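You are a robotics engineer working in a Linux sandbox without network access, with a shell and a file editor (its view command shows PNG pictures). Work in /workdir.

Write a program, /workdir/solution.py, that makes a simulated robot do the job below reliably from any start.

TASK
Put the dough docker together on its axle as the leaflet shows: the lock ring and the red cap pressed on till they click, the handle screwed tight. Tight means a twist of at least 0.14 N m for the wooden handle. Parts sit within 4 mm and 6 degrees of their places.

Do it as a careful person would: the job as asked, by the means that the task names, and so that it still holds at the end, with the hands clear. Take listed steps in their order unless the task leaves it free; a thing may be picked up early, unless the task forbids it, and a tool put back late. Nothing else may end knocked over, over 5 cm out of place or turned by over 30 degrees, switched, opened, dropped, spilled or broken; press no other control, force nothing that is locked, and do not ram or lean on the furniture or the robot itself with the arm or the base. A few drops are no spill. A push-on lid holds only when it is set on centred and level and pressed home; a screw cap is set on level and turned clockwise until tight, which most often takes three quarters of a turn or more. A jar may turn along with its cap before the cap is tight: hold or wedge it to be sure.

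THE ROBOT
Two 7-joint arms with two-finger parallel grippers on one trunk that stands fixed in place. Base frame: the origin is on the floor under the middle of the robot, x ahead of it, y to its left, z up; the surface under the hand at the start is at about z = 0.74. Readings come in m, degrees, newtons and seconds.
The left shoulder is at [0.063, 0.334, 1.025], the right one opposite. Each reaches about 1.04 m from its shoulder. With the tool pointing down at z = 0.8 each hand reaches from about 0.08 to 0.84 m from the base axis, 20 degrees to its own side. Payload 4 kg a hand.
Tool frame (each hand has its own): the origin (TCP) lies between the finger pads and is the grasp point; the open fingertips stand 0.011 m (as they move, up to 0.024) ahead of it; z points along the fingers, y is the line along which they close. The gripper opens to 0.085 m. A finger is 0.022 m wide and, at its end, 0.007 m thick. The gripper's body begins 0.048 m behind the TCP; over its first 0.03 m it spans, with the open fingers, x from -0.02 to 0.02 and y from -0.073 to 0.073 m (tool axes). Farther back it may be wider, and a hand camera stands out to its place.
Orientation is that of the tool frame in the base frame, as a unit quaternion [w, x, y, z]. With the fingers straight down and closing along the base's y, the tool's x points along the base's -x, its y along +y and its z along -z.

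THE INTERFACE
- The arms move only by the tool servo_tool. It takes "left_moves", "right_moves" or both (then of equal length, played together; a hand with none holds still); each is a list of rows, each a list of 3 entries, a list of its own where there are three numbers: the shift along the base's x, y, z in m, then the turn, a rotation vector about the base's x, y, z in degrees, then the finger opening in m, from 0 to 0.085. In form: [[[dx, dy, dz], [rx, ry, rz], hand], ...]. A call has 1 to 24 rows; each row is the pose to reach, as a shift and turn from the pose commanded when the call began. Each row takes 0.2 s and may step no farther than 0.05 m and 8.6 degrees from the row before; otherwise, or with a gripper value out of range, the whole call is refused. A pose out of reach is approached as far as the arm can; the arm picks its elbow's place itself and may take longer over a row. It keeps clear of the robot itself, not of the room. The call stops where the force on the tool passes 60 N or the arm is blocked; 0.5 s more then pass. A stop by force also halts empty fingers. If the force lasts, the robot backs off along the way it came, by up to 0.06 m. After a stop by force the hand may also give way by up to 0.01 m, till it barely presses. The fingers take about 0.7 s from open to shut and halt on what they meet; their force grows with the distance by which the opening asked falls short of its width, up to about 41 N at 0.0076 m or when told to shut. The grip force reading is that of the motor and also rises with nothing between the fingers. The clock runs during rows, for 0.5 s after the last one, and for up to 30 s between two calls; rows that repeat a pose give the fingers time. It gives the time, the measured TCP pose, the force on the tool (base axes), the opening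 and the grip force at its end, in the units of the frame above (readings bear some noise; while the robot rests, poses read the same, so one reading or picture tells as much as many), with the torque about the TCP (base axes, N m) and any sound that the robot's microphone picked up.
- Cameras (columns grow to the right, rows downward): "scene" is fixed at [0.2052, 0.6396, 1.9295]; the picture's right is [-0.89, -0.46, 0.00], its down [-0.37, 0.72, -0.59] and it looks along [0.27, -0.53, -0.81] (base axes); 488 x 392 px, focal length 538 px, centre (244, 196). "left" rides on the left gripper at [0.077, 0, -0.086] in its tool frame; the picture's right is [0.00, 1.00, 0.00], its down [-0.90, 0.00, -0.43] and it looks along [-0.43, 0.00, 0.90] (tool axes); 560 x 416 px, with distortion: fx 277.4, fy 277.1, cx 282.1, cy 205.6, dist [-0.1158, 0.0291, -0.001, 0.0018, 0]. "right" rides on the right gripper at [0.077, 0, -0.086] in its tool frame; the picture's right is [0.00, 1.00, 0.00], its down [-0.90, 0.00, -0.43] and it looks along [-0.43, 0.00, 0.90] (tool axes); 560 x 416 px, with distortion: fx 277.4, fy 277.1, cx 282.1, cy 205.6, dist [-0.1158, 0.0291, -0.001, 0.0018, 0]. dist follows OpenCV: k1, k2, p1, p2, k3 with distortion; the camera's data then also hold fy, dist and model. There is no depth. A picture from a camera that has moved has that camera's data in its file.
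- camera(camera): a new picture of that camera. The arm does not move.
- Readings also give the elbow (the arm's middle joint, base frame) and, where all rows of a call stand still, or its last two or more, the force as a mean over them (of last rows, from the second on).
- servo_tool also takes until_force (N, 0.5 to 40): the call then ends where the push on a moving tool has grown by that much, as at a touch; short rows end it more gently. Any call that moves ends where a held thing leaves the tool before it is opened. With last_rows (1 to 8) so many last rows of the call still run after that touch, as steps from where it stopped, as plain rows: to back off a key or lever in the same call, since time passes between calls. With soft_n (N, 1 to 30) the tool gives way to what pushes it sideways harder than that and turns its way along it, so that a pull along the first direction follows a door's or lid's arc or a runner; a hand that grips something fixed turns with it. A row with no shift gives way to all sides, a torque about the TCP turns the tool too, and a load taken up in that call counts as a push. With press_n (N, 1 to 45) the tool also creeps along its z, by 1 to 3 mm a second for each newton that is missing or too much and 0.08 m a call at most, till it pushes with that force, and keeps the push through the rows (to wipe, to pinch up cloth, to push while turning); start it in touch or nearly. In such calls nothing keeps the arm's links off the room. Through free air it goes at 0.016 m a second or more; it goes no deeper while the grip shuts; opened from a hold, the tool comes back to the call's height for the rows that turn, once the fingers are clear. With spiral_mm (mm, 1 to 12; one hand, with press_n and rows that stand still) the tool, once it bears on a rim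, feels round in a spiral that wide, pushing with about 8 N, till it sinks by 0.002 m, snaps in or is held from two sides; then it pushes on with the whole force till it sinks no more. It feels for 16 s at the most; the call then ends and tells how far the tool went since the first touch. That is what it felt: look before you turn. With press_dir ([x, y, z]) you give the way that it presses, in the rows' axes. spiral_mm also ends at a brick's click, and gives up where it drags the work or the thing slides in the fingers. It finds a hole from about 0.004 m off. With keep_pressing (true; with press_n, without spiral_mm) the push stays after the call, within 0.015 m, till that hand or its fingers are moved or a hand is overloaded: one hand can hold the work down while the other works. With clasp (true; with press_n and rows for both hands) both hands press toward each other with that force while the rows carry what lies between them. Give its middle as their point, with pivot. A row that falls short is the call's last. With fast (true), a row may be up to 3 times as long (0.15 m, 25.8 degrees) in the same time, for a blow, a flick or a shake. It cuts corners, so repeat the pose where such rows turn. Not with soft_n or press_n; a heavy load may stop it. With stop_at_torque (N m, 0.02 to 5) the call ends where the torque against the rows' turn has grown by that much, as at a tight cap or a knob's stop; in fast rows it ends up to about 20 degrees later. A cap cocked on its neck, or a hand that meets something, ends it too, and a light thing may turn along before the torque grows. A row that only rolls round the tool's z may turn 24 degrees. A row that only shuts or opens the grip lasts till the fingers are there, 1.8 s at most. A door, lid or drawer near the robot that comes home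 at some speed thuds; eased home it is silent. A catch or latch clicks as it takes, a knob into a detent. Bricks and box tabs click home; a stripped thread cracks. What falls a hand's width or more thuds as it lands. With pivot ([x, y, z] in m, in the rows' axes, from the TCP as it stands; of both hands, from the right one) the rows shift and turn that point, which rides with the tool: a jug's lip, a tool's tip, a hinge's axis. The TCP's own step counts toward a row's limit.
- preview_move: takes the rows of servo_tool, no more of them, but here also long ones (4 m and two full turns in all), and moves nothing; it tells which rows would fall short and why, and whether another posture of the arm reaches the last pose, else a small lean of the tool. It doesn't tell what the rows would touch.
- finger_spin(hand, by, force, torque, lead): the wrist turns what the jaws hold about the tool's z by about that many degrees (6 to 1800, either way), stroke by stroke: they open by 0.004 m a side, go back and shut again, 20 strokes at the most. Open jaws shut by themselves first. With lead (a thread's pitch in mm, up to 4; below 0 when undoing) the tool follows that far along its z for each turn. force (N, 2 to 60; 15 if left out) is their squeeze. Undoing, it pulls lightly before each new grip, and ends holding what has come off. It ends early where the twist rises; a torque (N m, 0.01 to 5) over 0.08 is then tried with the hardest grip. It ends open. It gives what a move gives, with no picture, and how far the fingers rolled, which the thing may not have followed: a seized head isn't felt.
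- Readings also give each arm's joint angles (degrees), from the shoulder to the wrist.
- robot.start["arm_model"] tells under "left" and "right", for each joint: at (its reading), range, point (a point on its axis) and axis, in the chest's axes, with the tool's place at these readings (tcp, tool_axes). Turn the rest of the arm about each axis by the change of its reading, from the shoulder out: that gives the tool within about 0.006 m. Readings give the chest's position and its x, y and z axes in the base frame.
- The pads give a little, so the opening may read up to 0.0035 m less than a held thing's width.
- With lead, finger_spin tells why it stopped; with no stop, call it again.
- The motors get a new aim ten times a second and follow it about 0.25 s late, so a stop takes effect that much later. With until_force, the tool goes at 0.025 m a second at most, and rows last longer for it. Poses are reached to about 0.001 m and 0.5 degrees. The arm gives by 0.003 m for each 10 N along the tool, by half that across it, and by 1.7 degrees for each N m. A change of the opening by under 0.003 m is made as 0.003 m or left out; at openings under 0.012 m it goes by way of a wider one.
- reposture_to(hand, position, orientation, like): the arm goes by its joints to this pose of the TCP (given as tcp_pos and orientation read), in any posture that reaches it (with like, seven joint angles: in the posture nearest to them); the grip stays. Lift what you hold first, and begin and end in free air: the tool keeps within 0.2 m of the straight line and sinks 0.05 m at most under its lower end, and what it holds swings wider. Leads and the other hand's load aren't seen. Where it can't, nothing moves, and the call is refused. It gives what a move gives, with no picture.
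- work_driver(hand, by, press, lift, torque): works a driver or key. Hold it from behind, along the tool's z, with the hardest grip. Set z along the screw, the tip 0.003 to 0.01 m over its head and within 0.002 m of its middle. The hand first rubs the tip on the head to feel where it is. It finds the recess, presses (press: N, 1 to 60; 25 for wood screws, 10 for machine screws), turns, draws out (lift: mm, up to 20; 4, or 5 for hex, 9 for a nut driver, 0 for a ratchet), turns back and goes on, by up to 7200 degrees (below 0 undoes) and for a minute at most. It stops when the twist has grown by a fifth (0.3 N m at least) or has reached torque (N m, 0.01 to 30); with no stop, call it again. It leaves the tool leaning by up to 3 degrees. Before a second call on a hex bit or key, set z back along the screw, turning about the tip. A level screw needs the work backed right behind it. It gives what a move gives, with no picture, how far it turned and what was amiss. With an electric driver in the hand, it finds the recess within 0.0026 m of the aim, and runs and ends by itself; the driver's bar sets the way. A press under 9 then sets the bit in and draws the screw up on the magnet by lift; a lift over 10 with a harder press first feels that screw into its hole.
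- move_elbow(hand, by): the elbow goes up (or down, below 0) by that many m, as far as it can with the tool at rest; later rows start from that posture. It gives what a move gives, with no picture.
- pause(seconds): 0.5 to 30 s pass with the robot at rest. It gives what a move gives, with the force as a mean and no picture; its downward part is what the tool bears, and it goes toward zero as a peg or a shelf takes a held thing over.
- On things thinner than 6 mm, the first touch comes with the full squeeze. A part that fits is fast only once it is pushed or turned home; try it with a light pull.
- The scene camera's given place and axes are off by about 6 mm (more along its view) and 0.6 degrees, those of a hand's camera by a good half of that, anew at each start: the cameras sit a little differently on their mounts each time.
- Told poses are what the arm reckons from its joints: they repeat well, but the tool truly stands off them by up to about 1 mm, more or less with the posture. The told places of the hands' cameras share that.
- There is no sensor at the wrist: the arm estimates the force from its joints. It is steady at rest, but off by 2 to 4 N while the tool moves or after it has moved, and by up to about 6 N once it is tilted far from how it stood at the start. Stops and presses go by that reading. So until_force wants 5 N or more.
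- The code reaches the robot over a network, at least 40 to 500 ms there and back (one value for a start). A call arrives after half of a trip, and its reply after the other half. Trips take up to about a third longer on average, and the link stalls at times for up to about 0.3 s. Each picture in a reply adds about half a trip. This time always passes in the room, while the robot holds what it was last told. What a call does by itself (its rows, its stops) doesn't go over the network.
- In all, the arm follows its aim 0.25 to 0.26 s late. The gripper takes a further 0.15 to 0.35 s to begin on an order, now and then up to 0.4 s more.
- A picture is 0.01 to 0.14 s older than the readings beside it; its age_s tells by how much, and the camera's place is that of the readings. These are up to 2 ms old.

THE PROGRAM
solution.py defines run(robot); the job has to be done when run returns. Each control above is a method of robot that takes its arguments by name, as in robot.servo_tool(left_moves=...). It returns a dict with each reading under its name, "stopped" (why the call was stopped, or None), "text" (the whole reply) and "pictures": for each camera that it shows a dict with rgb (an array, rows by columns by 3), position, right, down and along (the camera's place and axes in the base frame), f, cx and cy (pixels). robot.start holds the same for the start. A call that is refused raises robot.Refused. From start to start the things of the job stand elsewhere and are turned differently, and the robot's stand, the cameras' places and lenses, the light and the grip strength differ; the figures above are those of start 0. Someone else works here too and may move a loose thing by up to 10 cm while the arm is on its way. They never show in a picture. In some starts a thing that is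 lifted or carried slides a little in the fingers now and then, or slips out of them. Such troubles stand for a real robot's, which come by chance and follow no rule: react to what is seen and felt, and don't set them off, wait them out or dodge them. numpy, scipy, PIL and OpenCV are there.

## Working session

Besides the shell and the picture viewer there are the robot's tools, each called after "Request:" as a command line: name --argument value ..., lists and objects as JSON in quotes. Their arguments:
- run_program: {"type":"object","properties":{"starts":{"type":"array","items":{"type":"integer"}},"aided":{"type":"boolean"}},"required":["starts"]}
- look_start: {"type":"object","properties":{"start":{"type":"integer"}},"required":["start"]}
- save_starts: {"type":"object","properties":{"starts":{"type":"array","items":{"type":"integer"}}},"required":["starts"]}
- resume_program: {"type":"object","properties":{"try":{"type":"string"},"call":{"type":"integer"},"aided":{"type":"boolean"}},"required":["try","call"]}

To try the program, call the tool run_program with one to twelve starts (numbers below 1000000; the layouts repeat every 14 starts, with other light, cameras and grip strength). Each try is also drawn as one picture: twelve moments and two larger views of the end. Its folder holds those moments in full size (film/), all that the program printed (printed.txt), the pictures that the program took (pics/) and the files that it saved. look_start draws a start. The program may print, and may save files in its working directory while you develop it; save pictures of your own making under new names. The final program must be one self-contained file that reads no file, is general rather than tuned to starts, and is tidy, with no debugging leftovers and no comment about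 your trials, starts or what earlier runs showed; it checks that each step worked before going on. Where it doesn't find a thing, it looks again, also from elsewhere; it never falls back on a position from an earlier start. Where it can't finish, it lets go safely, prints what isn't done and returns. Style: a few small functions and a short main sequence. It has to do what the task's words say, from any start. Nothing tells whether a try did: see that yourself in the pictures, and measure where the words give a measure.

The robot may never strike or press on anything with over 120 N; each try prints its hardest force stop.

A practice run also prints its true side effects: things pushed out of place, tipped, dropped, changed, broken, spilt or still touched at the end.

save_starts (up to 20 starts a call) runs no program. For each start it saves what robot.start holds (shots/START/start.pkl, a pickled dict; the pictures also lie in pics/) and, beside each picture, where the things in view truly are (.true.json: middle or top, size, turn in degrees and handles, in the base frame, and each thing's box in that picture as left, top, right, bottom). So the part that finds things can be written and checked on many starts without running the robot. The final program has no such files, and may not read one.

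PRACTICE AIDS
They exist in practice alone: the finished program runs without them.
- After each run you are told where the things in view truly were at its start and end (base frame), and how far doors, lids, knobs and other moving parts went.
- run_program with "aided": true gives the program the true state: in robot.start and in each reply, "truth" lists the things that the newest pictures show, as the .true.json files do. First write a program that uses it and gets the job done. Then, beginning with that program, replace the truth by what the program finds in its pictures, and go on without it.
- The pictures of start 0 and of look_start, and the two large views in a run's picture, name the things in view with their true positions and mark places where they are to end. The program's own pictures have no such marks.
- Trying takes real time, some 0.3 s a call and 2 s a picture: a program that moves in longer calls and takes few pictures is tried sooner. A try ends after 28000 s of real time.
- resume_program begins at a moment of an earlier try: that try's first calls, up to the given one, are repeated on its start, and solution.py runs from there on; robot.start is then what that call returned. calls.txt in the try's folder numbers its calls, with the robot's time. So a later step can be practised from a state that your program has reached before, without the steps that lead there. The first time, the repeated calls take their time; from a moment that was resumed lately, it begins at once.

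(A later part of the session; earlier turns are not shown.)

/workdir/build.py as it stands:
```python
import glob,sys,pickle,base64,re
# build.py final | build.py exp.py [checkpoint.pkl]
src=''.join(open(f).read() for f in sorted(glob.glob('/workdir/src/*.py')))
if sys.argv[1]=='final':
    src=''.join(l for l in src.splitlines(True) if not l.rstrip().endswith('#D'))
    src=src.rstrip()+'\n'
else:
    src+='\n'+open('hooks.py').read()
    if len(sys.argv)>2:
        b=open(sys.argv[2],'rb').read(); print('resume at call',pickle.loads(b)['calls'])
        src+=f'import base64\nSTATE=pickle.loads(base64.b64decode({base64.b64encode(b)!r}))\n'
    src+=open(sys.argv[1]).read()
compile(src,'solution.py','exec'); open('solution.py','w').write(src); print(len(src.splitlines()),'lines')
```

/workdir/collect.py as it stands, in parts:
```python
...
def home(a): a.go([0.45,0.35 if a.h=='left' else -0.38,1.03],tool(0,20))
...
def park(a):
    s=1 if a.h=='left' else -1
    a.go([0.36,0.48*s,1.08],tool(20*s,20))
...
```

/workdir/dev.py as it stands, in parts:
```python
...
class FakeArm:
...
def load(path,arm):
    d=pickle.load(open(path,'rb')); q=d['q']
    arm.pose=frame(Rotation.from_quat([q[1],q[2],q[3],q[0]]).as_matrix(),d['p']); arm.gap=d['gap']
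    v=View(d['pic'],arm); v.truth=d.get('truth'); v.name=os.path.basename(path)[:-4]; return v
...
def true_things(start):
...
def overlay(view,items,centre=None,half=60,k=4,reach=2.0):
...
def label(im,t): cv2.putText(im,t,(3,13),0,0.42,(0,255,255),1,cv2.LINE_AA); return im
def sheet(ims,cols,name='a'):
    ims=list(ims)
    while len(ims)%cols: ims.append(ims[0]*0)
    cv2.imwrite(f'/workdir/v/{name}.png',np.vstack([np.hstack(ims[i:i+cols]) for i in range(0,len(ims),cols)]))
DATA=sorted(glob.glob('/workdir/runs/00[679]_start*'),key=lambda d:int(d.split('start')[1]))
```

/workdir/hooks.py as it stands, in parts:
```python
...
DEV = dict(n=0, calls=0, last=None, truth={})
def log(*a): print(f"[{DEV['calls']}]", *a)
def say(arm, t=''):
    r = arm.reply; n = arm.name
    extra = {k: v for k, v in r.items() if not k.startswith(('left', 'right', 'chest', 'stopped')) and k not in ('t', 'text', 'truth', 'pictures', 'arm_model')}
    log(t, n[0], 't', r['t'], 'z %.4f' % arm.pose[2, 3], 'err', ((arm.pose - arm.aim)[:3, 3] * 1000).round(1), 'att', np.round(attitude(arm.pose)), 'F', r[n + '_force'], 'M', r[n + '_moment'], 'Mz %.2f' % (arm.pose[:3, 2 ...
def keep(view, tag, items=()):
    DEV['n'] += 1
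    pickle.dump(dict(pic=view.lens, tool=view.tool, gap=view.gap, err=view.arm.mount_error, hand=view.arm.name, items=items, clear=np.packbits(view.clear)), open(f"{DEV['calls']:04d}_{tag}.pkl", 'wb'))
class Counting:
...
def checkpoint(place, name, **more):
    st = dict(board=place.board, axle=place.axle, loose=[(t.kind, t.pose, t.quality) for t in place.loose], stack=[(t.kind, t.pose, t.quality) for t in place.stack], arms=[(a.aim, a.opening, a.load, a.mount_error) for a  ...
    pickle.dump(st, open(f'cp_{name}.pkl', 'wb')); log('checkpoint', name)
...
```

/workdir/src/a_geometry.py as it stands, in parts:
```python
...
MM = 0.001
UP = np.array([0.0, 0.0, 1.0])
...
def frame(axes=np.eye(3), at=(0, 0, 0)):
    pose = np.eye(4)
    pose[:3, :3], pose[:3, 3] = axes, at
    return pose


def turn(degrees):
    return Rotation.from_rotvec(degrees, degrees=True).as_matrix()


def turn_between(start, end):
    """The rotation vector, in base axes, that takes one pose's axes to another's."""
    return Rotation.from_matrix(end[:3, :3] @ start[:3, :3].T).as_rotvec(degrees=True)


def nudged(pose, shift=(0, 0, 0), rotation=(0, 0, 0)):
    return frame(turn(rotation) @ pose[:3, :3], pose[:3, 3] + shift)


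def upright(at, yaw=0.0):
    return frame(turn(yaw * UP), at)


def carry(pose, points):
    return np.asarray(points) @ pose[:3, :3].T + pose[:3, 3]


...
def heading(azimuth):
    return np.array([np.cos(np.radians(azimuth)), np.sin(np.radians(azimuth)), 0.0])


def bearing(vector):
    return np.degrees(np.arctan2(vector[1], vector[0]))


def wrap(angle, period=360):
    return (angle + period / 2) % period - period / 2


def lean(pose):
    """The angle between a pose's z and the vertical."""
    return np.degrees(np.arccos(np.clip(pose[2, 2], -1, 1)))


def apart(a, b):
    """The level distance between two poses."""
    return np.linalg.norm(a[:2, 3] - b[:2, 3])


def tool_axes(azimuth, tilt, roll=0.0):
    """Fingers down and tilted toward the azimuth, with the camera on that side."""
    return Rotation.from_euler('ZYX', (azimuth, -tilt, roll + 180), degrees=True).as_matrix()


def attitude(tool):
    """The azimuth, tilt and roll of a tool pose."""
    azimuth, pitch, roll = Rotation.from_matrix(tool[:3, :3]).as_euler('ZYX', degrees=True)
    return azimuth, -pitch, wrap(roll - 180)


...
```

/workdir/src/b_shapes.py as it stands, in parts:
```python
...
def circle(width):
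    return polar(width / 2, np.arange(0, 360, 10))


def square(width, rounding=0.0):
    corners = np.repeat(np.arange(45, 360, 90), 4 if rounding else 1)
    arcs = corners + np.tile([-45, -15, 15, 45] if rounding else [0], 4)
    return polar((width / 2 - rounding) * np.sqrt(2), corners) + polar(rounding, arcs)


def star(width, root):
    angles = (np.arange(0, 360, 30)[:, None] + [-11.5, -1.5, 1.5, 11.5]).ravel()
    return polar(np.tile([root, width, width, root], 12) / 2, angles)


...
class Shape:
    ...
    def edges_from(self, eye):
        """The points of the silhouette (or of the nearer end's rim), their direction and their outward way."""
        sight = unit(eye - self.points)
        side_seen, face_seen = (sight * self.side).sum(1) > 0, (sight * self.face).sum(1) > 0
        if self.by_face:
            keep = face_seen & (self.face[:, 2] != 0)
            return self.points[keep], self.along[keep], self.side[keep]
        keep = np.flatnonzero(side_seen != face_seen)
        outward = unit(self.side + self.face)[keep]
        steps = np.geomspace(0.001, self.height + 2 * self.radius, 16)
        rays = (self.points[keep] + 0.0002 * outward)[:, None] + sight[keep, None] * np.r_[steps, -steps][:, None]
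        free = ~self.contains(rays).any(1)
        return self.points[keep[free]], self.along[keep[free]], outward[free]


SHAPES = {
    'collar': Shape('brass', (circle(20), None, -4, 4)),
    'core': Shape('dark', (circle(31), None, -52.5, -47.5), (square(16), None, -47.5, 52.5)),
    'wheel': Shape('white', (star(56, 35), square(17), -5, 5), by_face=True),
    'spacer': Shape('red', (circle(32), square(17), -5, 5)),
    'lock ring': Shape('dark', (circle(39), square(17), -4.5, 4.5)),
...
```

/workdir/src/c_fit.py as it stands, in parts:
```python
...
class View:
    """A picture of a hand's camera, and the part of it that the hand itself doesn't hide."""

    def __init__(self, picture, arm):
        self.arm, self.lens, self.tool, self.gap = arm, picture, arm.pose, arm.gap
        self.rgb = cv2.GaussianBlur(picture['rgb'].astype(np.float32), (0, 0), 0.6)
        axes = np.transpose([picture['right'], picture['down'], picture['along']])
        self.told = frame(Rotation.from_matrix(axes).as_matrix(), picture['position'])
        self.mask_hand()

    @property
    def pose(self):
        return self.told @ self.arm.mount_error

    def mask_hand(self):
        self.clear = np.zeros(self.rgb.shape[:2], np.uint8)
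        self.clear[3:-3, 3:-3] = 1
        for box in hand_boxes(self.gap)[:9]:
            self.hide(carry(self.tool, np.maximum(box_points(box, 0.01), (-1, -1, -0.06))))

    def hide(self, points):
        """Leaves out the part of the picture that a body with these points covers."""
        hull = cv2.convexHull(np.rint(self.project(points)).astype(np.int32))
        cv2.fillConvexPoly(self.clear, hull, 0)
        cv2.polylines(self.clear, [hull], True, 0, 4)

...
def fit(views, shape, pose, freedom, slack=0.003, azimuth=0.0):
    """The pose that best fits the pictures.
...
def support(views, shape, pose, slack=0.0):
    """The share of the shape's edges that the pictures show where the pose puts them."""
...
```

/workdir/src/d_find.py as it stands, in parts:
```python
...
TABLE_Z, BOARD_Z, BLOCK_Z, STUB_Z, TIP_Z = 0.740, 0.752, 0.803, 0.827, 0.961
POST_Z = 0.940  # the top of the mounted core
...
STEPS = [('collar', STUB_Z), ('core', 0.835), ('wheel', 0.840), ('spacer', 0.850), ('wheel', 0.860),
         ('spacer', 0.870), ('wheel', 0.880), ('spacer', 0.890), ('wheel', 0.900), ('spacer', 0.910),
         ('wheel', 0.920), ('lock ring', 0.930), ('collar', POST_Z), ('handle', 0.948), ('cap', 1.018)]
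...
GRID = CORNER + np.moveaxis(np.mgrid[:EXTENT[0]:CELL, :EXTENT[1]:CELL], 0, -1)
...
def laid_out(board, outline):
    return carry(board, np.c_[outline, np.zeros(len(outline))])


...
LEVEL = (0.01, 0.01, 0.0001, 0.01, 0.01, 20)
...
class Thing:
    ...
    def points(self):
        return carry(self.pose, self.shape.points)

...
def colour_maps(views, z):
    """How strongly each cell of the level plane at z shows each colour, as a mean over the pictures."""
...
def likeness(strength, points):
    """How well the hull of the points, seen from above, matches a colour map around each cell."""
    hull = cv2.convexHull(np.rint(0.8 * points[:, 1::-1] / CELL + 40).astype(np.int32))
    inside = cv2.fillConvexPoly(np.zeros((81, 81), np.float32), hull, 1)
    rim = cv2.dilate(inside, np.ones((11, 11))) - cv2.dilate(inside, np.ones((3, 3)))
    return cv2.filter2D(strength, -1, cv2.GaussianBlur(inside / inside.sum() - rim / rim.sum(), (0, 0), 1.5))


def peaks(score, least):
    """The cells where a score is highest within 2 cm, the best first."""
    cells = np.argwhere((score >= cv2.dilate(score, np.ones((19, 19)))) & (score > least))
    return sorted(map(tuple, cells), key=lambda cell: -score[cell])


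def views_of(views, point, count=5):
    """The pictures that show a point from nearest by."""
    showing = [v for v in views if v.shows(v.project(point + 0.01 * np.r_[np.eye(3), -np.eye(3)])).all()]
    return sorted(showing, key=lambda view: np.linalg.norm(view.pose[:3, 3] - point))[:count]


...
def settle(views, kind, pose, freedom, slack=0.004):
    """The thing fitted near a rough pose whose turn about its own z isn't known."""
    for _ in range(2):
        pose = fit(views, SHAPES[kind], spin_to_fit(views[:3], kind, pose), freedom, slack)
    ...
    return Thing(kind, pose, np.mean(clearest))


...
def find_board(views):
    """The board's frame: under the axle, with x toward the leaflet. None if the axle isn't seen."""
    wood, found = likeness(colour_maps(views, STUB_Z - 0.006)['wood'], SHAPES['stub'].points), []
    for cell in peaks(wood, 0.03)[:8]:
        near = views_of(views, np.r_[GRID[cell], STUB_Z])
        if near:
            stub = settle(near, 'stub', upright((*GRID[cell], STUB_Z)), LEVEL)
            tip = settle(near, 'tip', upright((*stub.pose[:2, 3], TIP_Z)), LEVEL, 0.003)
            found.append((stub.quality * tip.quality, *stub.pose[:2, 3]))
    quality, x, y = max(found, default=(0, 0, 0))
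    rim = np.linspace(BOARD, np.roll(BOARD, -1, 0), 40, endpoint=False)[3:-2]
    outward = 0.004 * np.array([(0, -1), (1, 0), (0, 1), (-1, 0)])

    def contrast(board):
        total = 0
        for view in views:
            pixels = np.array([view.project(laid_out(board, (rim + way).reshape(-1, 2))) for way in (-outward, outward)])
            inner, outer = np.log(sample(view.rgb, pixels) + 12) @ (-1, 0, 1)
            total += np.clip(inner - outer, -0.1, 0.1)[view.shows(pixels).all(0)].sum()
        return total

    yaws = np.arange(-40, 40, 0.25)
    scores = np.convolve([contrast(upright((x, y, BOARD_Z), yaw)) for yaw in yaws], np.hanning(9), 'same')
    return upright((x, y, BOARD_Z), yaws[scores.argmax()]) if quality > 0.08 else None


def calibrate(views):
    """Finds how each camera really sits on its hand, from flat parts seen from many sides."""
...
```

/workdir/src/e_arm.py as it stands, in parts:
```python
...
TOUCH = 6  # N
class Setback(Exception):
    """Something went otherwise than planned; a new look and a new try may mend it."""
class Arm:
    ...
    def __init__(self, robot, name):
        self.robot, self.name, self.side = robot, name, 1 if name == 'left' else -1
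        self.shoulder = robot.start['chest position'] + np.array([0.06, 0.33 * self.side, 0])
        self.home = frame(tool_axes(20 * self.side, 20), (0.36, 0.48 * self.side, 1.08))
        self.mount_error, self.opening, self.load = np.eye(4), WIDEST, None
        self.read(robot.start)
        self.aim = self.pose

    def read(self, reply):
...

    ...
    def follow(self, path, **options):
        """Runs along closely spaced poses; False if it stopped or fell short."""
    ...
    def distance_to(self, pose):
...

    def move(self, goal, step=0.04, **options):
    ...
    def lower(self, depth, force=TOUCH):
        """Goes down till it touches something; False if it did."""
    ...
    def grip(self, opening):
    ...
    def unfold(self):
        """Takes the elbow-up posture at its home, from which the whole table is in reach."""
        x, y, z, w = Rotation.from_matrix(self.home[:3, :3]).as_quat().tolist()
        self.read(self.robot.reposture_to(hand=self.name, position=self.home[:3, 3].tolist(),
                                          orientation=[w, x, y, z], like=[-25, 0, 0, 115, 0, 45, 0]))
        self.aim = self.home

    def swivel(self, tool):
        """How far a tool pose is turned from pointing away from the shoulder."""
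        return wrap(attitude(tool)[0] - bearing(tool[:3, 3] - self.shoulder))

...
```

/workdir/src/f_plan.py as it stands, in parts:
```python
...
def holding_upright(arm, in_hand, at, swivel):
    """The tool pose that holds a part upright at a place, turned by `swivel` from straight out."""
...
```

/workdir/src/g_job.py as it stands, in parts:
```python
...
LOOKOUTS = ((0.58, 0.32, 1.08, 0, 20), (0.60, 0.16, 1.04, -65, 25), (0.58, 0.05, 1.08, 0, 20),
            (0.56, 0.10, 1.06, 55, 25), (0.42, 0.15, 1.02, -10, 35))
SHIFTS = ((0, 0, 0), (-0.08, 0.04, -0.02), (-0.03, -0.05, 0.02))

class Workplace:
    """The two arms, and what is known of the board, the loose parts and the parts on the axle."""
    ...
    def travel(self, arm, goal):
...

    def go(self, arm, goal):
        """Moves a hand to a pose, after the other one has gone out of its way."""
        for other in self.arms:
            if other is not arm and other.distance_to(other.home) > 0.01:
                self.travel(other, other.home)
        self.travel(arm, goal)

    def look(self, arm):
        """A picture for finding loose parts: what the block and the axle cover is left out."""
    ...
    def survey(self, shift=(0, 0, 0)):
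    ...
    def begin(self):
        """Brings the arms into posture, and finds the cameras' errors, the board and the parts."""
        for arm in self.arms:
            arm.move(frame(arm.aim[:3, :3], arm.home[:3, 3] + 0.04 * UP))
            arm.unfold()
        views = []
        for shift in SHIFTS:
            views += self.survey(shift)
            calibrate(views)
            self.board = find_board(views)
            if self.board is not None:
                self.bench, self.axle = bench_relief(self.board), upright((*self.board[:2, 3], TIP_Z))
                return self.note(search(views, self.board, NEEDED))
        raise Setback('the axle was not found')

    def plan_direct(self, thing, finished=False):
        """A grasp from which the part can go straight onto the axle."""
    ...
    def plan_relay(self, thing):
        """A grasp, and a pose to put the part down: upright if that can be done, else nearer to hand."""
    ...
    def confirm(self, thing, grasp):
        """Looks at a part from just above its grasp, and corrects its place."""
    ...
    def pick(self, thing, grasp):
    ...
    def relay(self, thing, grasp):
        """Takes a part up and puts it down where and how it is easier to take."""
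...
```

```bash
cd /workdir && python3 - <<'EOF'
import re
def sub(f,a,b):
    s=open(f).read(); assert s.count(a)==1,(f,a,s.count(a)); open(f,'w').write(s.replace(a,b))
sub('src/b_shapes.py','[-11.5, -1.5, 1.5, 11.5]','[-10.5, -1.8, 1.8, 10.5]')
sub('src/b_shapes.py','star(56, 35)','star(56, 34.5)')
sub('src/b_shapes.py','''"""The points of the silhouette (or of the nearer end's rim), their direction and their outward way."""''','''"""The points of the silhouette (or, from afar, of the nearer rim), their direction and their outward way."""''')
sub('src/b_shapes.py','        if self.by_face:\n','        if self.by_face and np.linalg.norm(eye) > 0.16:\n')
sub('src/e_arm.py','frame(tool_axes(20 * self.side, 20), (0.36, 0.48 * self.side, 1.08))','frame(tool_axes(19 * self.side, 4), (0.50, 0.48 * self.side, 1.08))')
sub('src/e_arm.py','like=[-25, 0, 0, 115, 0, 45, 0]','like=[-19, 20, 0, 80, 0, 76, 0]')
sub('src/e_arm.py','''    def swivel(self, tool):''','''    @property
    def elbow_swing(self):
        return abs(self.reply[self.name + '_joint angles'][2])

    def swivel(self, tool):''')
sub('src/g_job.py','''        for other in self.arms:
            if other is not arm and other.distance_to(other.home) > 0.01:
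                self.travel(other, other.home)
        self.travel(arm, goal)
''','''        for other in self.arms:
            if other is not arm:
                self.park(other)
        self.travel(arm, goal)
''')
sub('src/g_job.py','''    def go(self, arm, goal):''','''    def park(self, arm):
        if arm.distance_to(arm.home) > 0.01:
            self.travel(arm, arm.home)
        if arm.elbow_swing > 20:
            say(arm, 'drifted')  #D
            arm.unfold()

    def go(self, arm, goal):''')
sub('src/g_job.py','''            views += self.survey(shift)
''','''            views += self.survey(shift)
            self.park(self.arms[1])
''')
sub('src/g_job.py','''arm.move(frame(arm.aim[:3, :3], arm.home[:3, 3] + 0.04 * UP))''','''arm.move(frame(arm.aim[:3, :3], arm.home[:3, 3] + (-0.1, 0, 0.04)))''')
EOF
cat > src/h_mount.py <<'EOF'
# ---------------------------------------------------------------- mounting

SQUARE_HOLED = ('wheel', 'spacer', 'lock ring')
HELD = (0.003, 0.0005, 0.003, 0.02, 2, 10)
STUD_Z = 1.025
LOWEST_Z = 0.895  # any lower, and the axle would meet the palm of a hand that holds a ring
# Where a part is offered, try by try: ahead of and beside the measured place (mm).
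OFFERS = ((0, 0), (0, 0), (0.9, 0), (-0.9, 0), (0, 0.9), (0, -0.9), (1.7, 0), (-1.7, 0), (1, 1.2), (1, -1.2),
          (-1, 1.2), (-1, -1.2))


def goes_onto(kind):
    """The shape that a part is aimed at, the height of that shape, and the height at which the part could catch."""
    if kind == 'cap':
        return 'stub', STUD_Z - 0.0095, STUD_Z
    return ('post', POST_Z, POST_Z) if kind in SQUARE_HOLED else ('tip', TIP_Z, TIP_Z)


def over_axle(arm, kind, in_hand, target, bottom):
    """The tool pose that holds a part on the target's axis, its square in line, its lower face at a height."""
    at = np.r_[target[:2, 3], bottom + SHAPES[kind].height / 2]
    tool = holding_upright(arm, in_hand, at, 0)
    if kind in SQUARE_HOLED:
        tool = holding_upright(arm, in_hand, at, wrap(bearing(target[:, 0]) - bearing((tool @ in_hand)[:, 0]), 90))
    return tool


def sight(place, grasp, kind):
    """Holds a part just short of the axle, and measures it and what it goes onto in one picture."""
    arm, shape = grasp.arm, SHAPES[kind]
    name, z, entry = goes_onto(kind)
    tool = over_axle(arm, kind, grasp.in_hand, place.axle, max(entry, TIP_Z) + 0.015)
    azimuth = attitude(tool)[0]
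    place.go(arm, nudged(tool, -(shape.radius + 0.024) * heading(azimuth)))
    view = arm.look()
    guess = arm.pose @ grasp.in_hand
    held = fit([view], shape, guess, HELD, 0.003, azimuth)
    view.hide(carry(held, shape.points))
    target = settle([view], name, frame(place.axle[:3, :3], (*place.axle[:2, 3], z)), LEVEL, 0.003)
    view.mask_hand()
    log('sight', kind, 'held', (turn(-azimuth * UP) @ (held[:3, 3] - guess[:3, 3]) * 1000).round(1), (turn(-azimuth * UP) @ turn_between(guess, held)).round(1), round(support([view], shape, held), 2), 'target', target.pose[:2, 3].round(4), round(bearing(target.pose[:, 0]), 1), round(target.quality, 2), off_truth(kind, held))  #D
    keep(view, 'sight', [(kind, held), (name, target.pose)])  #D
    grasp.in_hand = np.linalg.inv(arm.pose) @ held
    place.axle = target.pose


def bottom_of(grasp, kind):
    return (grasp.arm.pose @ grasp.in_hand)[2, 3] - SHAPES[kind].height / 2


def thread(place, grasp, kind, seat):
    """Lowers a held part onto the axle, till it is past the point where it could catch."""
    arm, entry = grasp.arm, goes_onto(kind)[2]
    for offer in OFFERS:
        sight(place, grasp, kind)
        above = over_axle(arm, kind, grasp.in_hand, place.axle, max(entry, TIP_Z) + 0.008)
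        above = nudged(above, turn(attitude(above)[0] * UP) @ (*offer, 0) * MM)
        arm.move(above)
        heights = np.r_[np.arange(max(entry, TIP_Z) + 0.004, entry + 0.003, -0.004), entry - np.arange(-2, 8, 2) * MM]
        arm.follow([nudged(above, (z - max(entry, TIP_Z) - 0.008) * UP) for z in heights], until_force=TOUCH)
        say(arm, f'  offer {offer} bottom {bottom_of(grasp, kind):.4f} off {(((arm.pose @ grasp.in_hand)[:2, 3] - place.axle[:2, 3]) * 1000).round(1)}')  #D
        if bottom_of(grasp, kind) < entry - 0.003:
            return
        arm.move(nudged(above, 0.01 * UP))
    raise Setback(f'the {kind} would not go on')


def let_go(place, grasp, kind, seat):
    """Lowers a threaded part as far as the hand can, and lets it slide to its seat."""
    arm = grasp.arm
    arm.lower(bottom_of(grasp, kind) - (seat if kind == 'core' else max(seat, LOWEST_Z)))
    say(arm, f'  low {bottom_of(grasp, kind):.4f}')  #D
    arm.load = None
    arm.grip(grasp.width + 0.014)
    pose = upright((*place.axle[:2, 3], seat + SHAPES[kind].height / 2), bearing((arm.pose @ grasp.in_hand)[:, 0]))
    place.stack.append(Thing(kind, pose, 1))
    if kind == 'core':
        place.axle = pose


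def inspect(place, arm):
    """Looks at the newest part on the axle from above and behind, and fits it."""
    thing = place.stack[-1]
    top = max(TIP_Z, thing.points[:, 2].max())
    azimuth = bearing(place.axle[:3, 3] - arm.shoulder)
    place.go(arm, frame(tool_axes(azimuth, 25), np.r_[place.axle[:2, 3], top + 0.025] - 0.085 * heading(azimuth)))
    view = arm.look()
    if thing.kind not in ('core', 'handle', 'cap'):
        post = len(place.stack) > 2 and thing.kind != 'collar'
        column = np.r_[laid_out(place.axle, square(0.017) if post else circle(0.008))]
        view.hide(np.vstack([column + (z - column[0, 2]) * UP for z in (thing.points[:, 2].max(), POST_Z if post else TIP_Z)]))
        view.hide(np.vstack([laid_out(upright((*place.axle[:2, 3], z)), circle(0.008)) for z in (POST_Z, TIP_Z)]))
    seen = fit([view], thing.shape, thing.pose, (0.003, 0.003, 0.003, 0.02, 0.02, 10), 0.002)
    log('inspect', thing.kind, ((seen - thing.pose)[:3, 3] * 1000).round(1), round(support([view], thing.shape, seen), 2), off_truth(thing.kind, seen))  #D
    keep(view, 'after', [(thing.kind, seen)])  #D


EOF
cat >> hooks.py <<'EOF'
TNAMES={'collar':'brass collar','core':'square core','wheel':'spiked wheel','spacer':'spacer ring','lock ring':'lock ring','handle':'wooden handle','cap':'handle cap'}
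def off_truth(kind, pose):
    ts = [t for t in (DEV['last'] or {}).get('truth', []) if t['name'] == TNAMES[kind]]
    if not ts: return ''
    t = min(ts, key=lambda t: np.linalg.norm(pose[:3, 3] - t['centre']))
    return f"| est-true {((pose[:3, 3] - t['centre']) * 1000).round(1)} tilt {t['tilt']} z {t['foot_top_z']}"
EOF
cat > x2.py <<'EOF'
def fetch(place, kind):
    for k in range(3):
        things = sorted([t for t in place.loose if t.kind == kind], key=lambda t: apart(t.pose, place.board))
        thing, grasp = next(((t, g) for t in things for g in [place.plan_direct(t)] if g), (things[0], None))
        if grasp: break
        grasp = place.plan_relay(thing); place.confirm(thing, grasp); place.relay(thing, place.plan_relay(thing))
    place.confirm(thing, grasp); grasp = place.plan_direct(thing); place.pick(thing, grasp)
    return grasp
def run(robot):
    place = Workplace(Counting(robot)); t0=time.time()
    place.begin(); log('begun', time.time()-t0); checkpoint(place,'begun')
    thing = next(t for t in place.loose if t.kind == 'handle')
    grasp = place.plan_relay(thing); place.confirm(thing, grasp); place.relay(thing, place.plan_relay(thing))
    for i,(kind, seat) in enumerate(STEPS[:12]):
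        checkpoint(place, f's{i}')
        grasp = fetch(place, kind)
        thread(place, grasp, kind, seat)
        let_go(place, grasp, kind, seat)
        inspect(place, grasp.arm)
        log('done', kind, round(time.time()-t0))
    checkpoint(place,'s12')
EOF
python3 build.py x2.py
```

```text
1221 lines
```

Request:
run_program --starts '[1]' --aided true

```text
start 1: the program crashed; ended at 167 s after 55 calls; force stops 0; side effects: none; picture: runs/011_start1/film.png
truly, at the start (base frame, m): brass collar middle [0.502, -0.376, 0.756], turned -139.0 degrees; brass collar middle [0.503, -0.208, 0.756], turned -109.0 degrees; square core middle [0.723, -0.221, 0.805], turned -137.0 degrees; spiked wheel middle [0.727, -0.004, 0.757], turned -57.0 degrees; spacer ring middle [0.587, -0.08, 0.757], turned -10.0 degrees; spiked wheel middle [0.713, 0.157, 0.757], turned -92.0 degrees; spacer ring middle [0.565, -0.415, 0.757], turned -142.0 degrees; spiked wheel middle [0.76, 0.264, 0.757], turned 127.0 degrees; spacer ring middle [0.661, -0.23, 0.757], turned -109.0 degrees; spiked wheel middle [0.614, 0.089, 0.757], turned 125.0 degrees; spacer ring middle [0.694, -0.339, 0.757], turned -51.0 degrees; spiked wheel middle [0.617, 0.2, 0.757], turned -93.0 degrees; lock ring middle [0.604, 0.304, 0.756], turned 74.0 degrees; wooden handle middle [0.572, -0.232, 0.764], turned 34.0 degrees; handle cap middle [0.516, -0.102, 0.76], turned -161.0 degrees; docker axle middle [0.639, -0.065, 0.856], turned -92.0 degrees
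truly, at the end (base frame, m): brass collar middle [0.502, -0.376, 0.756], turned -139.0 degrees; brass collar middle [0.503, -0.208, 0.756], turned -109.0 degrees; square core middle [0.723, -0.221, 0.805], turned -137.0 degrees; spiked wheel middle [0.727, -0.004, 0.757], turned -57.0 degrees; spacer ring middle [0.587, -0.08, 0.757], turned -10.0 degrees; spiked wheel middle [0.713, 0.157, 0.757], turned -92.0 degrees; spacer ring middle [0.565, -0.415, 0.757], turned -142.0 degrees; spiked wheel middle [0.76, 0.264, 0.757], turned 127.0 degrees; spacer ring middle [0.661, -0.23, 0.757], turned -109.0 degrees; spiked wheel middle [0.614, 0.089, 0.757], turned 125.0 degrees; spacer ring middle [0.694, -0.339, 0.757], turned -51.0 degrees; spiked wheel middle [0.617, 0.2, 0.757], turned -93.0 degrees; lock ring middle [0.604, 0.304, 0.756], turned 74.0 degrees; wooden handle middle [0.572, -0.232, 0.764], turned 34.0 degrees; handle cap middle [0.516, -0.102, 0.76], turned -161.0 degrees; docker axle middle [0.639, -0.065, 0.856], turned -92.0 degrees
[15] drifted l t 47.2 z 1.0802 err [-0.3  0.7  0.2] att [19.  4. -0.] F [0.3, 0.2, -0.3] M [-0.11, -0.04, -0.07] Mz 0.06 gap 0.0851 q [10, 21, 44, 80, -15, 81, 14]  
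[27] drifted r t 69.1 z 1.0791 err [-0.2 -0.4 -0.9] att [-19.   4.   0.] F [1.3, 0.0, 1.7] M [0.17, 0.46, 0.02] Mz -0.02 gap 0.0851 q [10, 21, 44, 80, -16, 81, 14]  
[39] drifted l t 98.3 z 1.0791 err [-0.1 -0.2 -0.9] att [19.  4. -0.] F [-0.5, 1.3, -0.2] M [-0.19, -0.13, -0.09] Mz 0.08 gap 0.0851 q [116, -32, 106, 80, 32, 86, -26]  
[51] drifted r t 125.2 z 1.0797 err [-0.3 -0.1 -0.3] att [-19.   4.  -0.] F [1.9, 0.4, -0.3] M [0.04, 0.55, -0.16] Mz 0.15 gap 0.0851 q [119, -29, 114, 80, 28, 84, -22]  
[52] loose [('wheel', [0.712, 0.156, 0.757], 0, np.float64(0.96)), ('wheel', [0.759, 0.263, 0.757], 0, np.float64(0.96)), ('wheel', [0.613, 0.088, 0.757], 0, np.float64(0.96)), ('wheel', [0.616, 0.199, 0.757], 0, np.float64(0.95)), ('cap', [0.515, -0.103, 0.76], 0, np.float64(0.95)), ('wheel', [0.726, -0.005, 0.757], 0, np.float64(0.95)), ('collar', [0.502, -0.376, 0.756], 0, np.float64(0.95)), ('spacer', [0.564, -0.415, 0.757], 0, np.float64(0.89)), ('collar', [0.503, -0.208, 0.756], 0, np.float64(0.88)), ('spacer', [0.693, -0.339, 0.757], 0, np.float64(0.88)), ('handle', [0.572, -0.233, 0.764], 90, np.float64(0.87)), ('spacer', [0.586, -0.081, 0.757], 0, np.float64(0.86)), ('spacer', [0.66, -0.231, 0.757], 0, np.float64(0.85)), ('core', [0.722, -0.221, 0.804], 0, np.float64(0.8)), ('lock ring', [0.603, 0.304, 0.757], 0, np.float64(0.74))]
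[52] begun 123.58804249763489
[52] checkpoint begun
Traceback (most recent call last):
  File "solution.py", line 1213, in run
    grasp = place.plan_relay(thing); place.confirm(thing, grasp); place.relay(thing, place.plan_relay(thing))
                                     ~~~~~~~~~~~~~^^^^^^^^^^^^^^
  File "solution.py", line 1014, in confirm
    poses = [thing.pose] + [thing.pose @ frame(turn([180, 0, 0]), -0.007 * UP)] * (thing.kind == 'handle' and lean(thing.pose) > 45)
                           ~~~~~~~~~~~~~~~~~~~~~~~~~~~~~~~~~~~~~~~~~~~~~~~~~~~~~^~~~~~~~~~~~~~~~~~~~~~~~~~~~~~~~~~~~~~~~~~~~~~~~~~~~
TypeError: can't multiply sequence by non-int of type 'numpy.bool'
```

```bash
cd /workdir && ls runs/011_start1/pics | head -8; ls runs/011_start1/pics | wc -l; cat runs/011_start1/pics/*_left.json | head -c 900; sed -n 1,30p runs/011_start1/calls.txt | tr '\n' ';'
```

```text
000_left.json
000_left.png
000_right.json
000_right.png
000_scene.json
000_scene.png
008_left.json
008_left.png
48
{"position": [0.3701, 0.1082, 1.2035], "right": [0.0011, 1.0, 0.0003], "down": [0.9036, -0.0012, 0.4283], "along": [0.4283, -0.0002, -0.9036], "f": 277.4, "cx": 282.1, "cy": 205.6, "fy": 277.1, "dist": [-0.1158, 0.0291, -0.001, 0.0018, 0], "model": "radial", "age_s": 0.027}{"position": [0.6219, 0.3196, 1.1874], "right": [-0.0044, -1.0, 0.0005], "down": [-0.9956, 0.0044, 0.0941], "along": [-0.0941, -0.0001, -0.9956], "f": 277.4, "cx": 282.1, "cy": 205.6, "fy": 277.1, "dist": [-0.1158, 0.0291, -0.001, 0.0018, 0], "model": "radial", "age_s": 0.032}{"position": [0.6135, 0.1314, 1.1505], "right": [-0.908, -0.4189, 0.004], "down": [-0.4188, 0.908, 0.0045], "along": [-0.0055, 0.0025, -1.0], "f": 277.4, "cx": 282.1, "cy": 205.6, "fy": 277.1, "dist": [-0.1158, 0.0291, -0.001, 0.0018, 0], "model":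 "radial", "age_s": 0.027}{"position": [0.6224, 0.0493, 1.1877], "right": [-0.0015, -1.0, -0.0037], "d1 4.2 s servo_tool;2 14.6 s reposture_to;3 17.5 s servo_tool;4 27.6 s reposture_to;5 29.9 s servo_tool;6 30.2 s camera;7 33.4 s servo_tool;8 33.6 s camera;9 36.9 s servo_tool;10 37.1 s camera;11 40.2 s servo_tool;12 40.4 s camera;13 43.9 s servo_tool;14 44.1 s camera;15 47.2 s servo_tool;16 50.1 s reposture_to;17 52.2 s servo_tool;18 52.4 s camera;19 55.7 s servo_tool;20 55.9 s camera;21 59.2 s servo_tool;22 59.4 s camera;23 62.2 s servo_tool;24 62.5 s camera;25 65.7 s servo_tool;26 65.9 s camera;27 69.1 s servo_tool;28 71.9 s reposture_to;29 81.3 s servo_tool;30 81.6 s camera;
```

```bash
cd /workdir && cat >> dev.py <<'EOF'
MOUNT=frame(Rotation.from_matrix(np.array([[0,1,0],[-0.9036,0,-0.4283],[-0.4283,0,0.9036]]).T).as_matrix(),(0.077,0,-0.086))
def run_views(d,gap=0.085):
    """the pictures that a run took, as views"""
    arms={n:FakeArm(n) for n in ('left','right')}; out=[]
    for f in sorted(glob.glob(d+'/pics/*.png')):
        n,hand=os.path.basename(f)[:-4].split('_')
        if hand=='scene' or int(n)==0: continue
        p=json.load(open(f[:-4]+'.json')); p['rgb']=cv2.imread(f)[...,::-1].copy(); a=arms[hand]
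        cam=frame(Rotation.from_matrix(np.transpose([p['right'],p['down'],p['along']])).as_matrix(),p['position'])
        a.pose,a.gap=cam@np.linalg.inv(MOUNT),gap
        v=View(p,a); v.name=n+hand[0]; out.append(v)
    return out
log=keep=say=off_truth=lambda *a,**k:None
EOF
cat > tb.py <<'EOF'
from dev import *
views=run_views(sys.argv[1])[:10]
t=time.time(); print(calibrate(views),time.time()-t)
wood=likeness(colour_maps(views, STUB_Z - 0.006)['wood'], SHAPES['stub'].points)
ims=[]
for cell in peaks(wood,0.01)[:8]:
    near=views_of(views,np.r_[GRID[cell],STUB_Z])
    if near:
        stub=settle(near,'stub',upright((*GRID[cell],STUB_Z)),LEVEL); tip=settle(near,'tip',upright((*stub.pose[:2,3],TIP_Z)),LEVEL,0.003)
        print(GRID[cell],round(wood[cell],3),stub.pose[:2,3],stub.quality,tip.pose[:2,3],tip.quality,[round(support([v],SHAPES['tip'],tip.pose),2) for v in near])
        if not ims: ims=[label(overlay(v,[(SHAPES['stub'],stub.pose)],half=40,k=4),v.name) for v in near]+[overlay(v,[(SHAPES['tip'],tip.pose)],half=40,k=4) for v in near]
sheet(ims,5)
print(find_board(views))
EOF
python3 tb.py runs/011_start1
```

```text
(67, np.float64(0.11961466311795371)) 5.311220169067383
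[0.948 0.034] 0.313 [0.949  0.0326] 0.13052476743934946 [0.949  0.0326] 0.0 [0.0, 0.0]
[0.44  0.724] 0.308 [0.4447 0.7189] 0.33355028727040426 [0.4447 0.7189] 0.0 [0.0]
[ 0.938 -0.098] 0.299 [ 0.9384 -0.103 ] 0.22819045864996 [ 0.9384 -0.103 ] 0.0 [0.0, 0.0]
[0.92  0.146] 0.292 [0.9217 0.1478] 0.39806932307175275 [0.9217 0.1478] 0.0 [0.0, 0.0]
[1.01  0.064] 0.271 [1.0027 0.0696] 0.5081189806609333 [1.0027 0.0696] 0.0 [0.0]
[ 0.968 -0.164] 0.259 [ 0.9659 -0.1654] 0.4023225940189721 [ 0.9659 -0.1654] 0.0 [0.0, 0.0]
None
```

View /workdir/v/a.png

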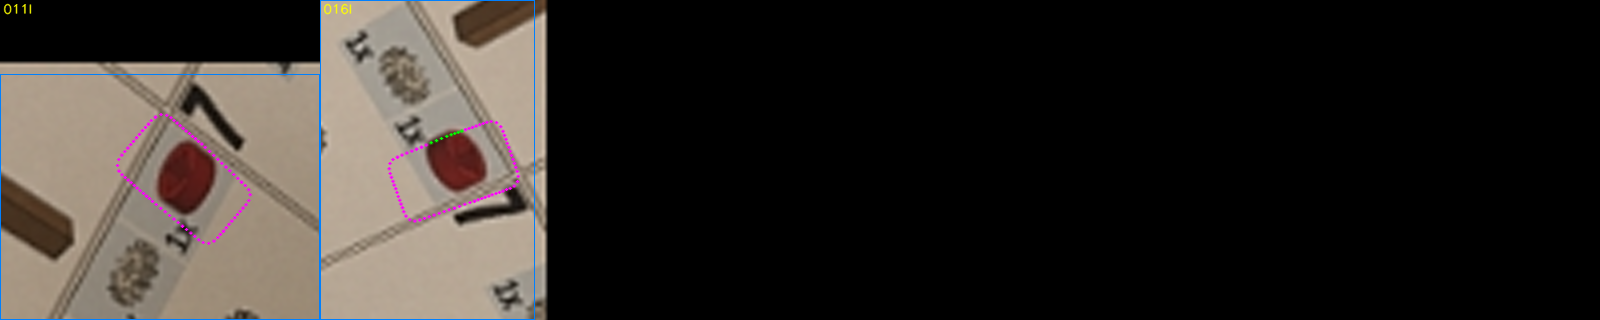

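```bash
cd /workdir && cat t6.py | head -30; cat > tb.py <<'EOF'
from dev import *
def sets():
    yield 1,run_views('runs/011_start1')[:10]
    for d in DATA:
        arms={n:FakeArm(n) for n in ('left','right')}
        yield int(d.split('start')[1]),[load(f,arms['left' if 'left' in f else 'right']) for f in sorted(glob.glob(d+'/sv_*.pkl'))]
for s,views in sets():
    c=np.array([t for k,t in true_things(s) if k=='axle'][0]['centre'][:2])
    wood=likeness(colour_maps(views, STUB_Z - 0.006)['wood'], SHAPES['stub'].points)
    cells=[(cell,len(views_of(views,np.r_[GRID[cell],STUB_Z],10))) for cell in peaks(wood,0.02)]
    out=[]
    for least in (1,3,4):
        cs=[(cell,n) for cell,n in cells if n>=least]
        out.append(next(((i,n,round(float(wood[cell]),2)) for i,(cell,n) in enumerate(cs) if np.linalg.norm(GRID[cell]-c)<0.008),None))
    print(s,out)
EOF
python3 tb.py
```

```text
from dev import *
from multiprocessing import Pool
cal=pickle.load(open('cal.pkl','rb'))
def one(d):
    cv2.setNumThreads(1)
    st=int(d.split('start')[1]); T=true_things(st); ax=[t for k,t in T if k=='axle'][0]
    arms={h:FakeArm(h) for h in('left','right')}
    for h in arms: arms[h].mount_error=cal[d][h]
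    V=[load(f'{d}/sv_{h}{i}.pkl',arms[h]) for h in arms for i in range(5)]
    t0=time.time(); B=find_board(V); t1=time.time()
    o=f"{st}: board err {(B[:2,3]-ax['centre'][:2])*1000} yaw {bearing(B[:,0])-ax['yaw']-90:.1f} {t1-t0:.1f}s "
    th=search(V,B,NEEDED); o+=f'{time.time()-t1:.1f}s minq '
    used=set(); q=[]; bad=''
    for k,t in T:
        if k=='axle': continue
        c=[(np.linalg.norm(x.pose[:3,3]-t['centre']),i) for i,x in enumerate(th) if x.kind==k]
        if not c or min(c)[0]>0.02: bad+=f"\n   MISS {k} {t['centre']} {t['tilt']}"; continue
        e,i=min(c); used.add(i); q.append(th[i].quality); tl=t['tilt']%180
        ye=wrap(bearing(th[i].pose[:,0])-t['yaw'],90) if k not in('collar','cap','handle') and tl==0 else wrap(bearing(th[i].pose[:,2])-t['yaw']) if k=='handle' else 0
        if e>0.0022 or abs(lean(th[i].pose)-tl)>4 or th[i].quality<0.7 or abs(ye)>4: bad+=f"\n   {k} err {(th[i].pose[:3,3]-t['centre'])*1000} lean {lean(th[i].pose):.0f}/{tl} yaw {ye:.0f} q {th[i].quality:.2f}"
    for i,x in enumerate(th):
        if i not in used: bad+=f'\n   EXTRA {x.kind} {x.pose[:3,3]} {lean(x.pose):.0f} q {x.quality:.2f}'
    return o+f'{min(q):.2f}'+bad,(B,[(x.kind,x.pose,x.quality) for x in th])
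if __name__=='__main__':
    np.set_printoptions(precision=3)
    with Pool(os.cpu_count()) as p: R=p.map(one,DATA)
    for r in R: print(r[0])
    pickle.dump({d:r[1] for d,r in zip(DATA,R)},open('found.pkl','wb'))
1 [(2, 8, 0.27), (0, 8, 0.27), (0, 8, 0.27)]
0 [(2, 8, 0.27), (0, 8, 0.27), (0, 8, 0.27)]
2 [(2, 7, 0.23), (0, 7, 0.23), (0, 7, 0.23)]
3 [(2, 8, 0.25), (0, 8, 0.25), (0, 8, 0.25)]
4 [(2, 8, 0.25), (0, 8, 0.25), (0, 8, 0.25)]
5 [(5, 8, 0.27), (1, 8, 0.27), (1, 8, 0.27)]
6 [None, None, None]
7 [(7, 8, 0.26), (1, 8, 0.26), (1, 8, 0.26)]
8 [(1, 9, 0.28), (0, 9, 0.28), (0, 9, 0.28)]
9 [(4, 8, 0.25), (0, 8, 0.25), (0, 8, 0.25)]
11 [(2, 9, 0.28), (0, 9, 0.28), (0, 9, 0.28)]
13 [(1, 8, 0.3), (0, 8, 0.3), (0, 8, 0.3)]
24 [(3, 8, 0.24), (0, 8, 0.24), (0, 8, 0.24)]
26 [(2, 7, 0.29), (0, 7, 0.29), (0, 7, 0.29)]
```

```bash
cd /workdir && cat > sub.py <<'EOF'
def sub(f,a,b):
    f='/workdir/src/'+f if '/' not in f and f[1]=='_' else f
    s=open(f).read(); assert s.count(a)==1,(f,a,s.count(a)); open(f,'w').write(s.replace(a,b))
EOF
python3 - <<'EOF'
from sub import sub
sub('d_find.py','''    for cell in peaks(wood, 0.03)[:8]:
        near = views_of(views, np.r_[GRID[cell], STUB_Z])
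        if near:
            stub = settle(near, 'stub', upright((*GRID[cell], STUB_Z)), LEVEL)
''','''    for cell in peaks(wood, 0.03):
        near = views_of(views, np.r_[GRID[cell], STUB_Z])
        if len(near) > 2 and len(found) < 6:
            stub = settle(near, 'stub', upright((*GRID[cell], STUB_Z)), LEVEL)
''')
sub('g_job.py','(0.42, 0.15, 1.02, -10, 35))','(0.47, 0.10, 1.01, -10, 30))')
sub('g_job.py','SHIFTS = ((0, 0, 0), (-0.08, 0.04, -0.02), (-0.03, -0.05, 0.02))','SHIFTS = ((0, 0, 0), (0.02, 0.06, -0.02), (0.02, -0.06, 0.0))')
sub('g_job.py','''        poses = [thing.pose] + [thing.pose @ frame(turn([180, 0, 0]), -0.007 * UP)] * (thing.kind == 'handle' and lean(thing.pose) > 45)
''','''        poses = [thing.pose]
        if thing.kind == 'handle' and lean(thing.pose) > 45:
            poses.append(thing.pose @ frame(turn([180, 0, 0]), -0.007 * UP))
''')
EOF
cat > tb.py <<'EOF'
from dev import *
d=[d for d in DATA if d.endswith('start6')][0]
arms={n:FakeArm(n) for n in ('left','right')}
views=[load(f,arms['left' if 'left' in f else 'right']) for f in sorted(glob.glob(d+'/sv_*.pkl'))]
calibrate(views)
c=np.array([t for k,t in true_things(6) if k=='axle'][0]['centre'][:2]); print(c)
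wood=likeness(colour_maps(views, STUB_Z - 0.006)['wood'], SHAPES['stub'].points)
for cell in peaks(wood,0.03):
    n=len(views_of(views,np.r_[GRID[cell],STUB_Z],10))
    if n>2 and wood[cell]>0.1: print(GRID[cell],wood[cell],n)
print(find_board(views))
EOF
python3 tb.py; python3 build.py x2.py
```

```text
[ 0.673 -0.084]
[ 0.808 -0.222] 0.27739394 5
[ 0.668 -0.082] 0.25936225 8
[ 0.854 -0.044] 0.18138261 4
[ 0.84  -0.112] 0.15211385 6
[[ 0.9986  0.0523  0.      0.6718]
 [-0.0523  0.9986  0.     -0.0833]
 [ 0.      0.      1.      0.752 ]
 [ 0.      0.      0.      1.    ]]
1223 lines
```

Request:
run_program --starts '[1]' --aided true

```text
start 1: the program crashed; ended at 264 s after 118 calls; force stops 0; side effects: none; picture: runs/012_start1/film.png
truly, at the start (base frame, m): brass collar middle [0.502, -0.376, 0.756], turned -139.0 degrees; brass collar middle [0.503, -0.208, 0.756], turned -109.0 degrees; square core middle [0.723, -0.221, 0.805], turned -137.0 degrees; spiked wheel middle [0.727, -0.004, 0.757], turned -57.0 degrees; spacer ring middle [0.587, -0.08, 0.757], turned -10.0 degrees; spiked wheel middle [0.713, 0.157, 0.757], turned -92.0 degrees; spacer ring middle [0.565, -0.415, 0.757], turned -142.0 degrees; spiked wheel middle [0.76, 0.264, 0.757], turned 127.0 degrees; spacer ring middle [0.661, -0.23, 0.757], turned -109.0 degrees; spiked wheel middle [0.614, 0.089, 0.757], turned 125.0 degrees; spacer ring middle [0.694, -0.339, 0.757], turned -51.0 degrees; spiked wheel middle [0.617, 0.2, 0.757], turned -93.0 degrees; lock ring middle [0.604, 0.304, 0.756], turned 74.0 degrees; wooden handle middle [0.572, -0.232, 0.764], turned 34.0 degrees; handle cap middle [0.516, -0.102, 0.76], turned -161.0 degrees; docker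 axle middle [0.639, -0.065, 0.856], turned -92.0 degrees
truly, at the end (base frame, m): brass collar middle [0.502, -0.376, 0.756], turned -139.0 degrees; brass collar middle [0.639, -0.065, 0.831], turned -93.0 degrees; square core middle [0.639, -0.065, 0.888], turned -155.0 degrees; spiked wheel middle [0.639, -0.065, 0.845], turned -65.0 degrees; spacer ring middle [0.587, -0.08, 0.757], turned -10.0 degrees; spiked wheel middle [0.713, 0.157, 0.757], turned -92.0 degrees; spacer ring middle [0.565, -0.415, 0.757], turned -142.0 degrees; spiked wheel middle [0.76, 0.264, 0.757], turned 127.0 degrees; spacer ring middle [0.639, -0.065, 0.855], turned -65.0 degrees; spiked wheel middle [0.655, 0.04, 0.757], turned 126.0 degrees; spacer ring middle [0.694, -0.339, 0.757], turned -51.0 degrees; spiked wheel middle [0.617, 0.2, 0.757], turned -93.0 degrees; lock ring middle [0.604, 0.304, 0.756], turned 74.0 degrees; wooden handle middle [0.56, -0.262, 0.764], turned 7.0 degrees; handle cap middle [0.516, -0.102, 0.76], turned -161.0 degrees; docker board middle [0.618, -0.065, 0.771], turned -92.0 degrees
bottom 0.9335 off [0.4 0.3] l t 204.7 z 0.9591 err [ 0.4  0.2 -0.5] att [-20.  23.   0.] F [-0.1, -0.1, -0.1] M [-0.04, 0.08, -0.11] Mz 0.08 gap 0.0544 q [41, 42, 8, 65, 1, 50, -16]  
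[88]   low 0.8959 l t 207.0 z 0.9215 err [0.2 0.  0.4] att [-20.  23.   0.] F [-0.3, -0.2, -0.2] M [0.06, 0.05, -0.04] Mz 0.05 gap 0.0544 q [41, 44, 8, 69, 1, 45, -17]  
[91] inspect wheel [-0.1  0.2  0.5] 0.93 | est-true [-1.6 -1.4  0.5] tilt 0 z [0.84, 0.85]
[91] done wheel 239
[91] checkpoint s3
[93] drifted l t 218.7 z 1.0800 err [-0.7  0.4  0. ] att [19.  4. -0.] F [1.2, 0.4, -1.2] M [-0.05, 0.06, -0.19] Mz 0.19 gap 0.07 q [-3, 18, 24, 79, -8, 80, 7]  
[96] confirm spacer [-1.0904 -0.654  -0.012 ] [-0.   0.  -0.6] [np.float64(0.77)]
[100] picked spacer r t 230.8 z 0.7793 err [-0.2 -0.3 -0.2] att [12. 22. -0.] F [2.6, -0.9, 2.5] M [0.12, 0.57, 0.36] Mz -0.25 gap 0.0317 q [6, 46, -4, 98, 8, 14, -4]  
[103] sight spacer held [-0.4  0.3 -2.7] [ 0.  -0.  -0.3] 0.97 target [ 0.6378 -0.0669] 24.9 0.94 | est-true [-1.3 -2.3 -1.5] tilt 0 z [0.975, 0.985]
[105]   offer (0, 0) bottom 0.9341 off [ 0.2 -0.4] r t 241.0 z 0.9637 err [ 0.3 -0.4  0.1] att [55. 22. -0.] F [2.1, -0.4, 2.4] M [0.08, 0.52, 0.19] Mz 0.00 gap 0.0317 q [4, 38, -26, 76, 5, 50, 31]  
[106]   low 0.8945 r t 243.3 z 0.9241 err [ 0.2  0.2 -0.4] att [55. 22. -0.] F [1.5, -1.1, 3.1] M [0.14, 0.47, 0.25] Mz -0.06 gap 0.0317 q [4, 41, -25, 79, 6, 44, 31]  
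[109] inspect spacer [ 0.3  1.5 -1.5] 0.92 | est-true [-0.9 -0.5 -1.5] tilt 0 z [0.85, 0.86]
[109] done spacer 287
[109] checkpoint s4
[113] confirm wheel [-0.6995 -0.5514  0.0021] [0.  0.  0.1] [np.float64(0.96)]
[117] picked wheel l t 262.8 z 0.7766 err [ 0.1 -0.1  0.6] att [-25.  22.   0.] F [0.2, -0.9, 0.6] M [0.2, 0.16, 0.12] Mz -0.07 gap 0.0439 q [20, 46, -6, 98, 15, 15, -12]  
Traceback (most recent call last):
  File "solution.py", line 1218, in run
    grasp = fetch(place, kind)
  File "solution.py", line 1209, in fetch
    place.confirm(thing, grasp); grasp = place.plan_direct(thing); place.pick(thing, grasp)
                                                                   ~~~~~~~~~~^^^^^^^^^^^^^^
  File "solution.py", line 1047, in pick
    raise Setback(f'the fingers missed the {thing.kind}')
<run_path>.Setback: the fingers missed the wheel
```

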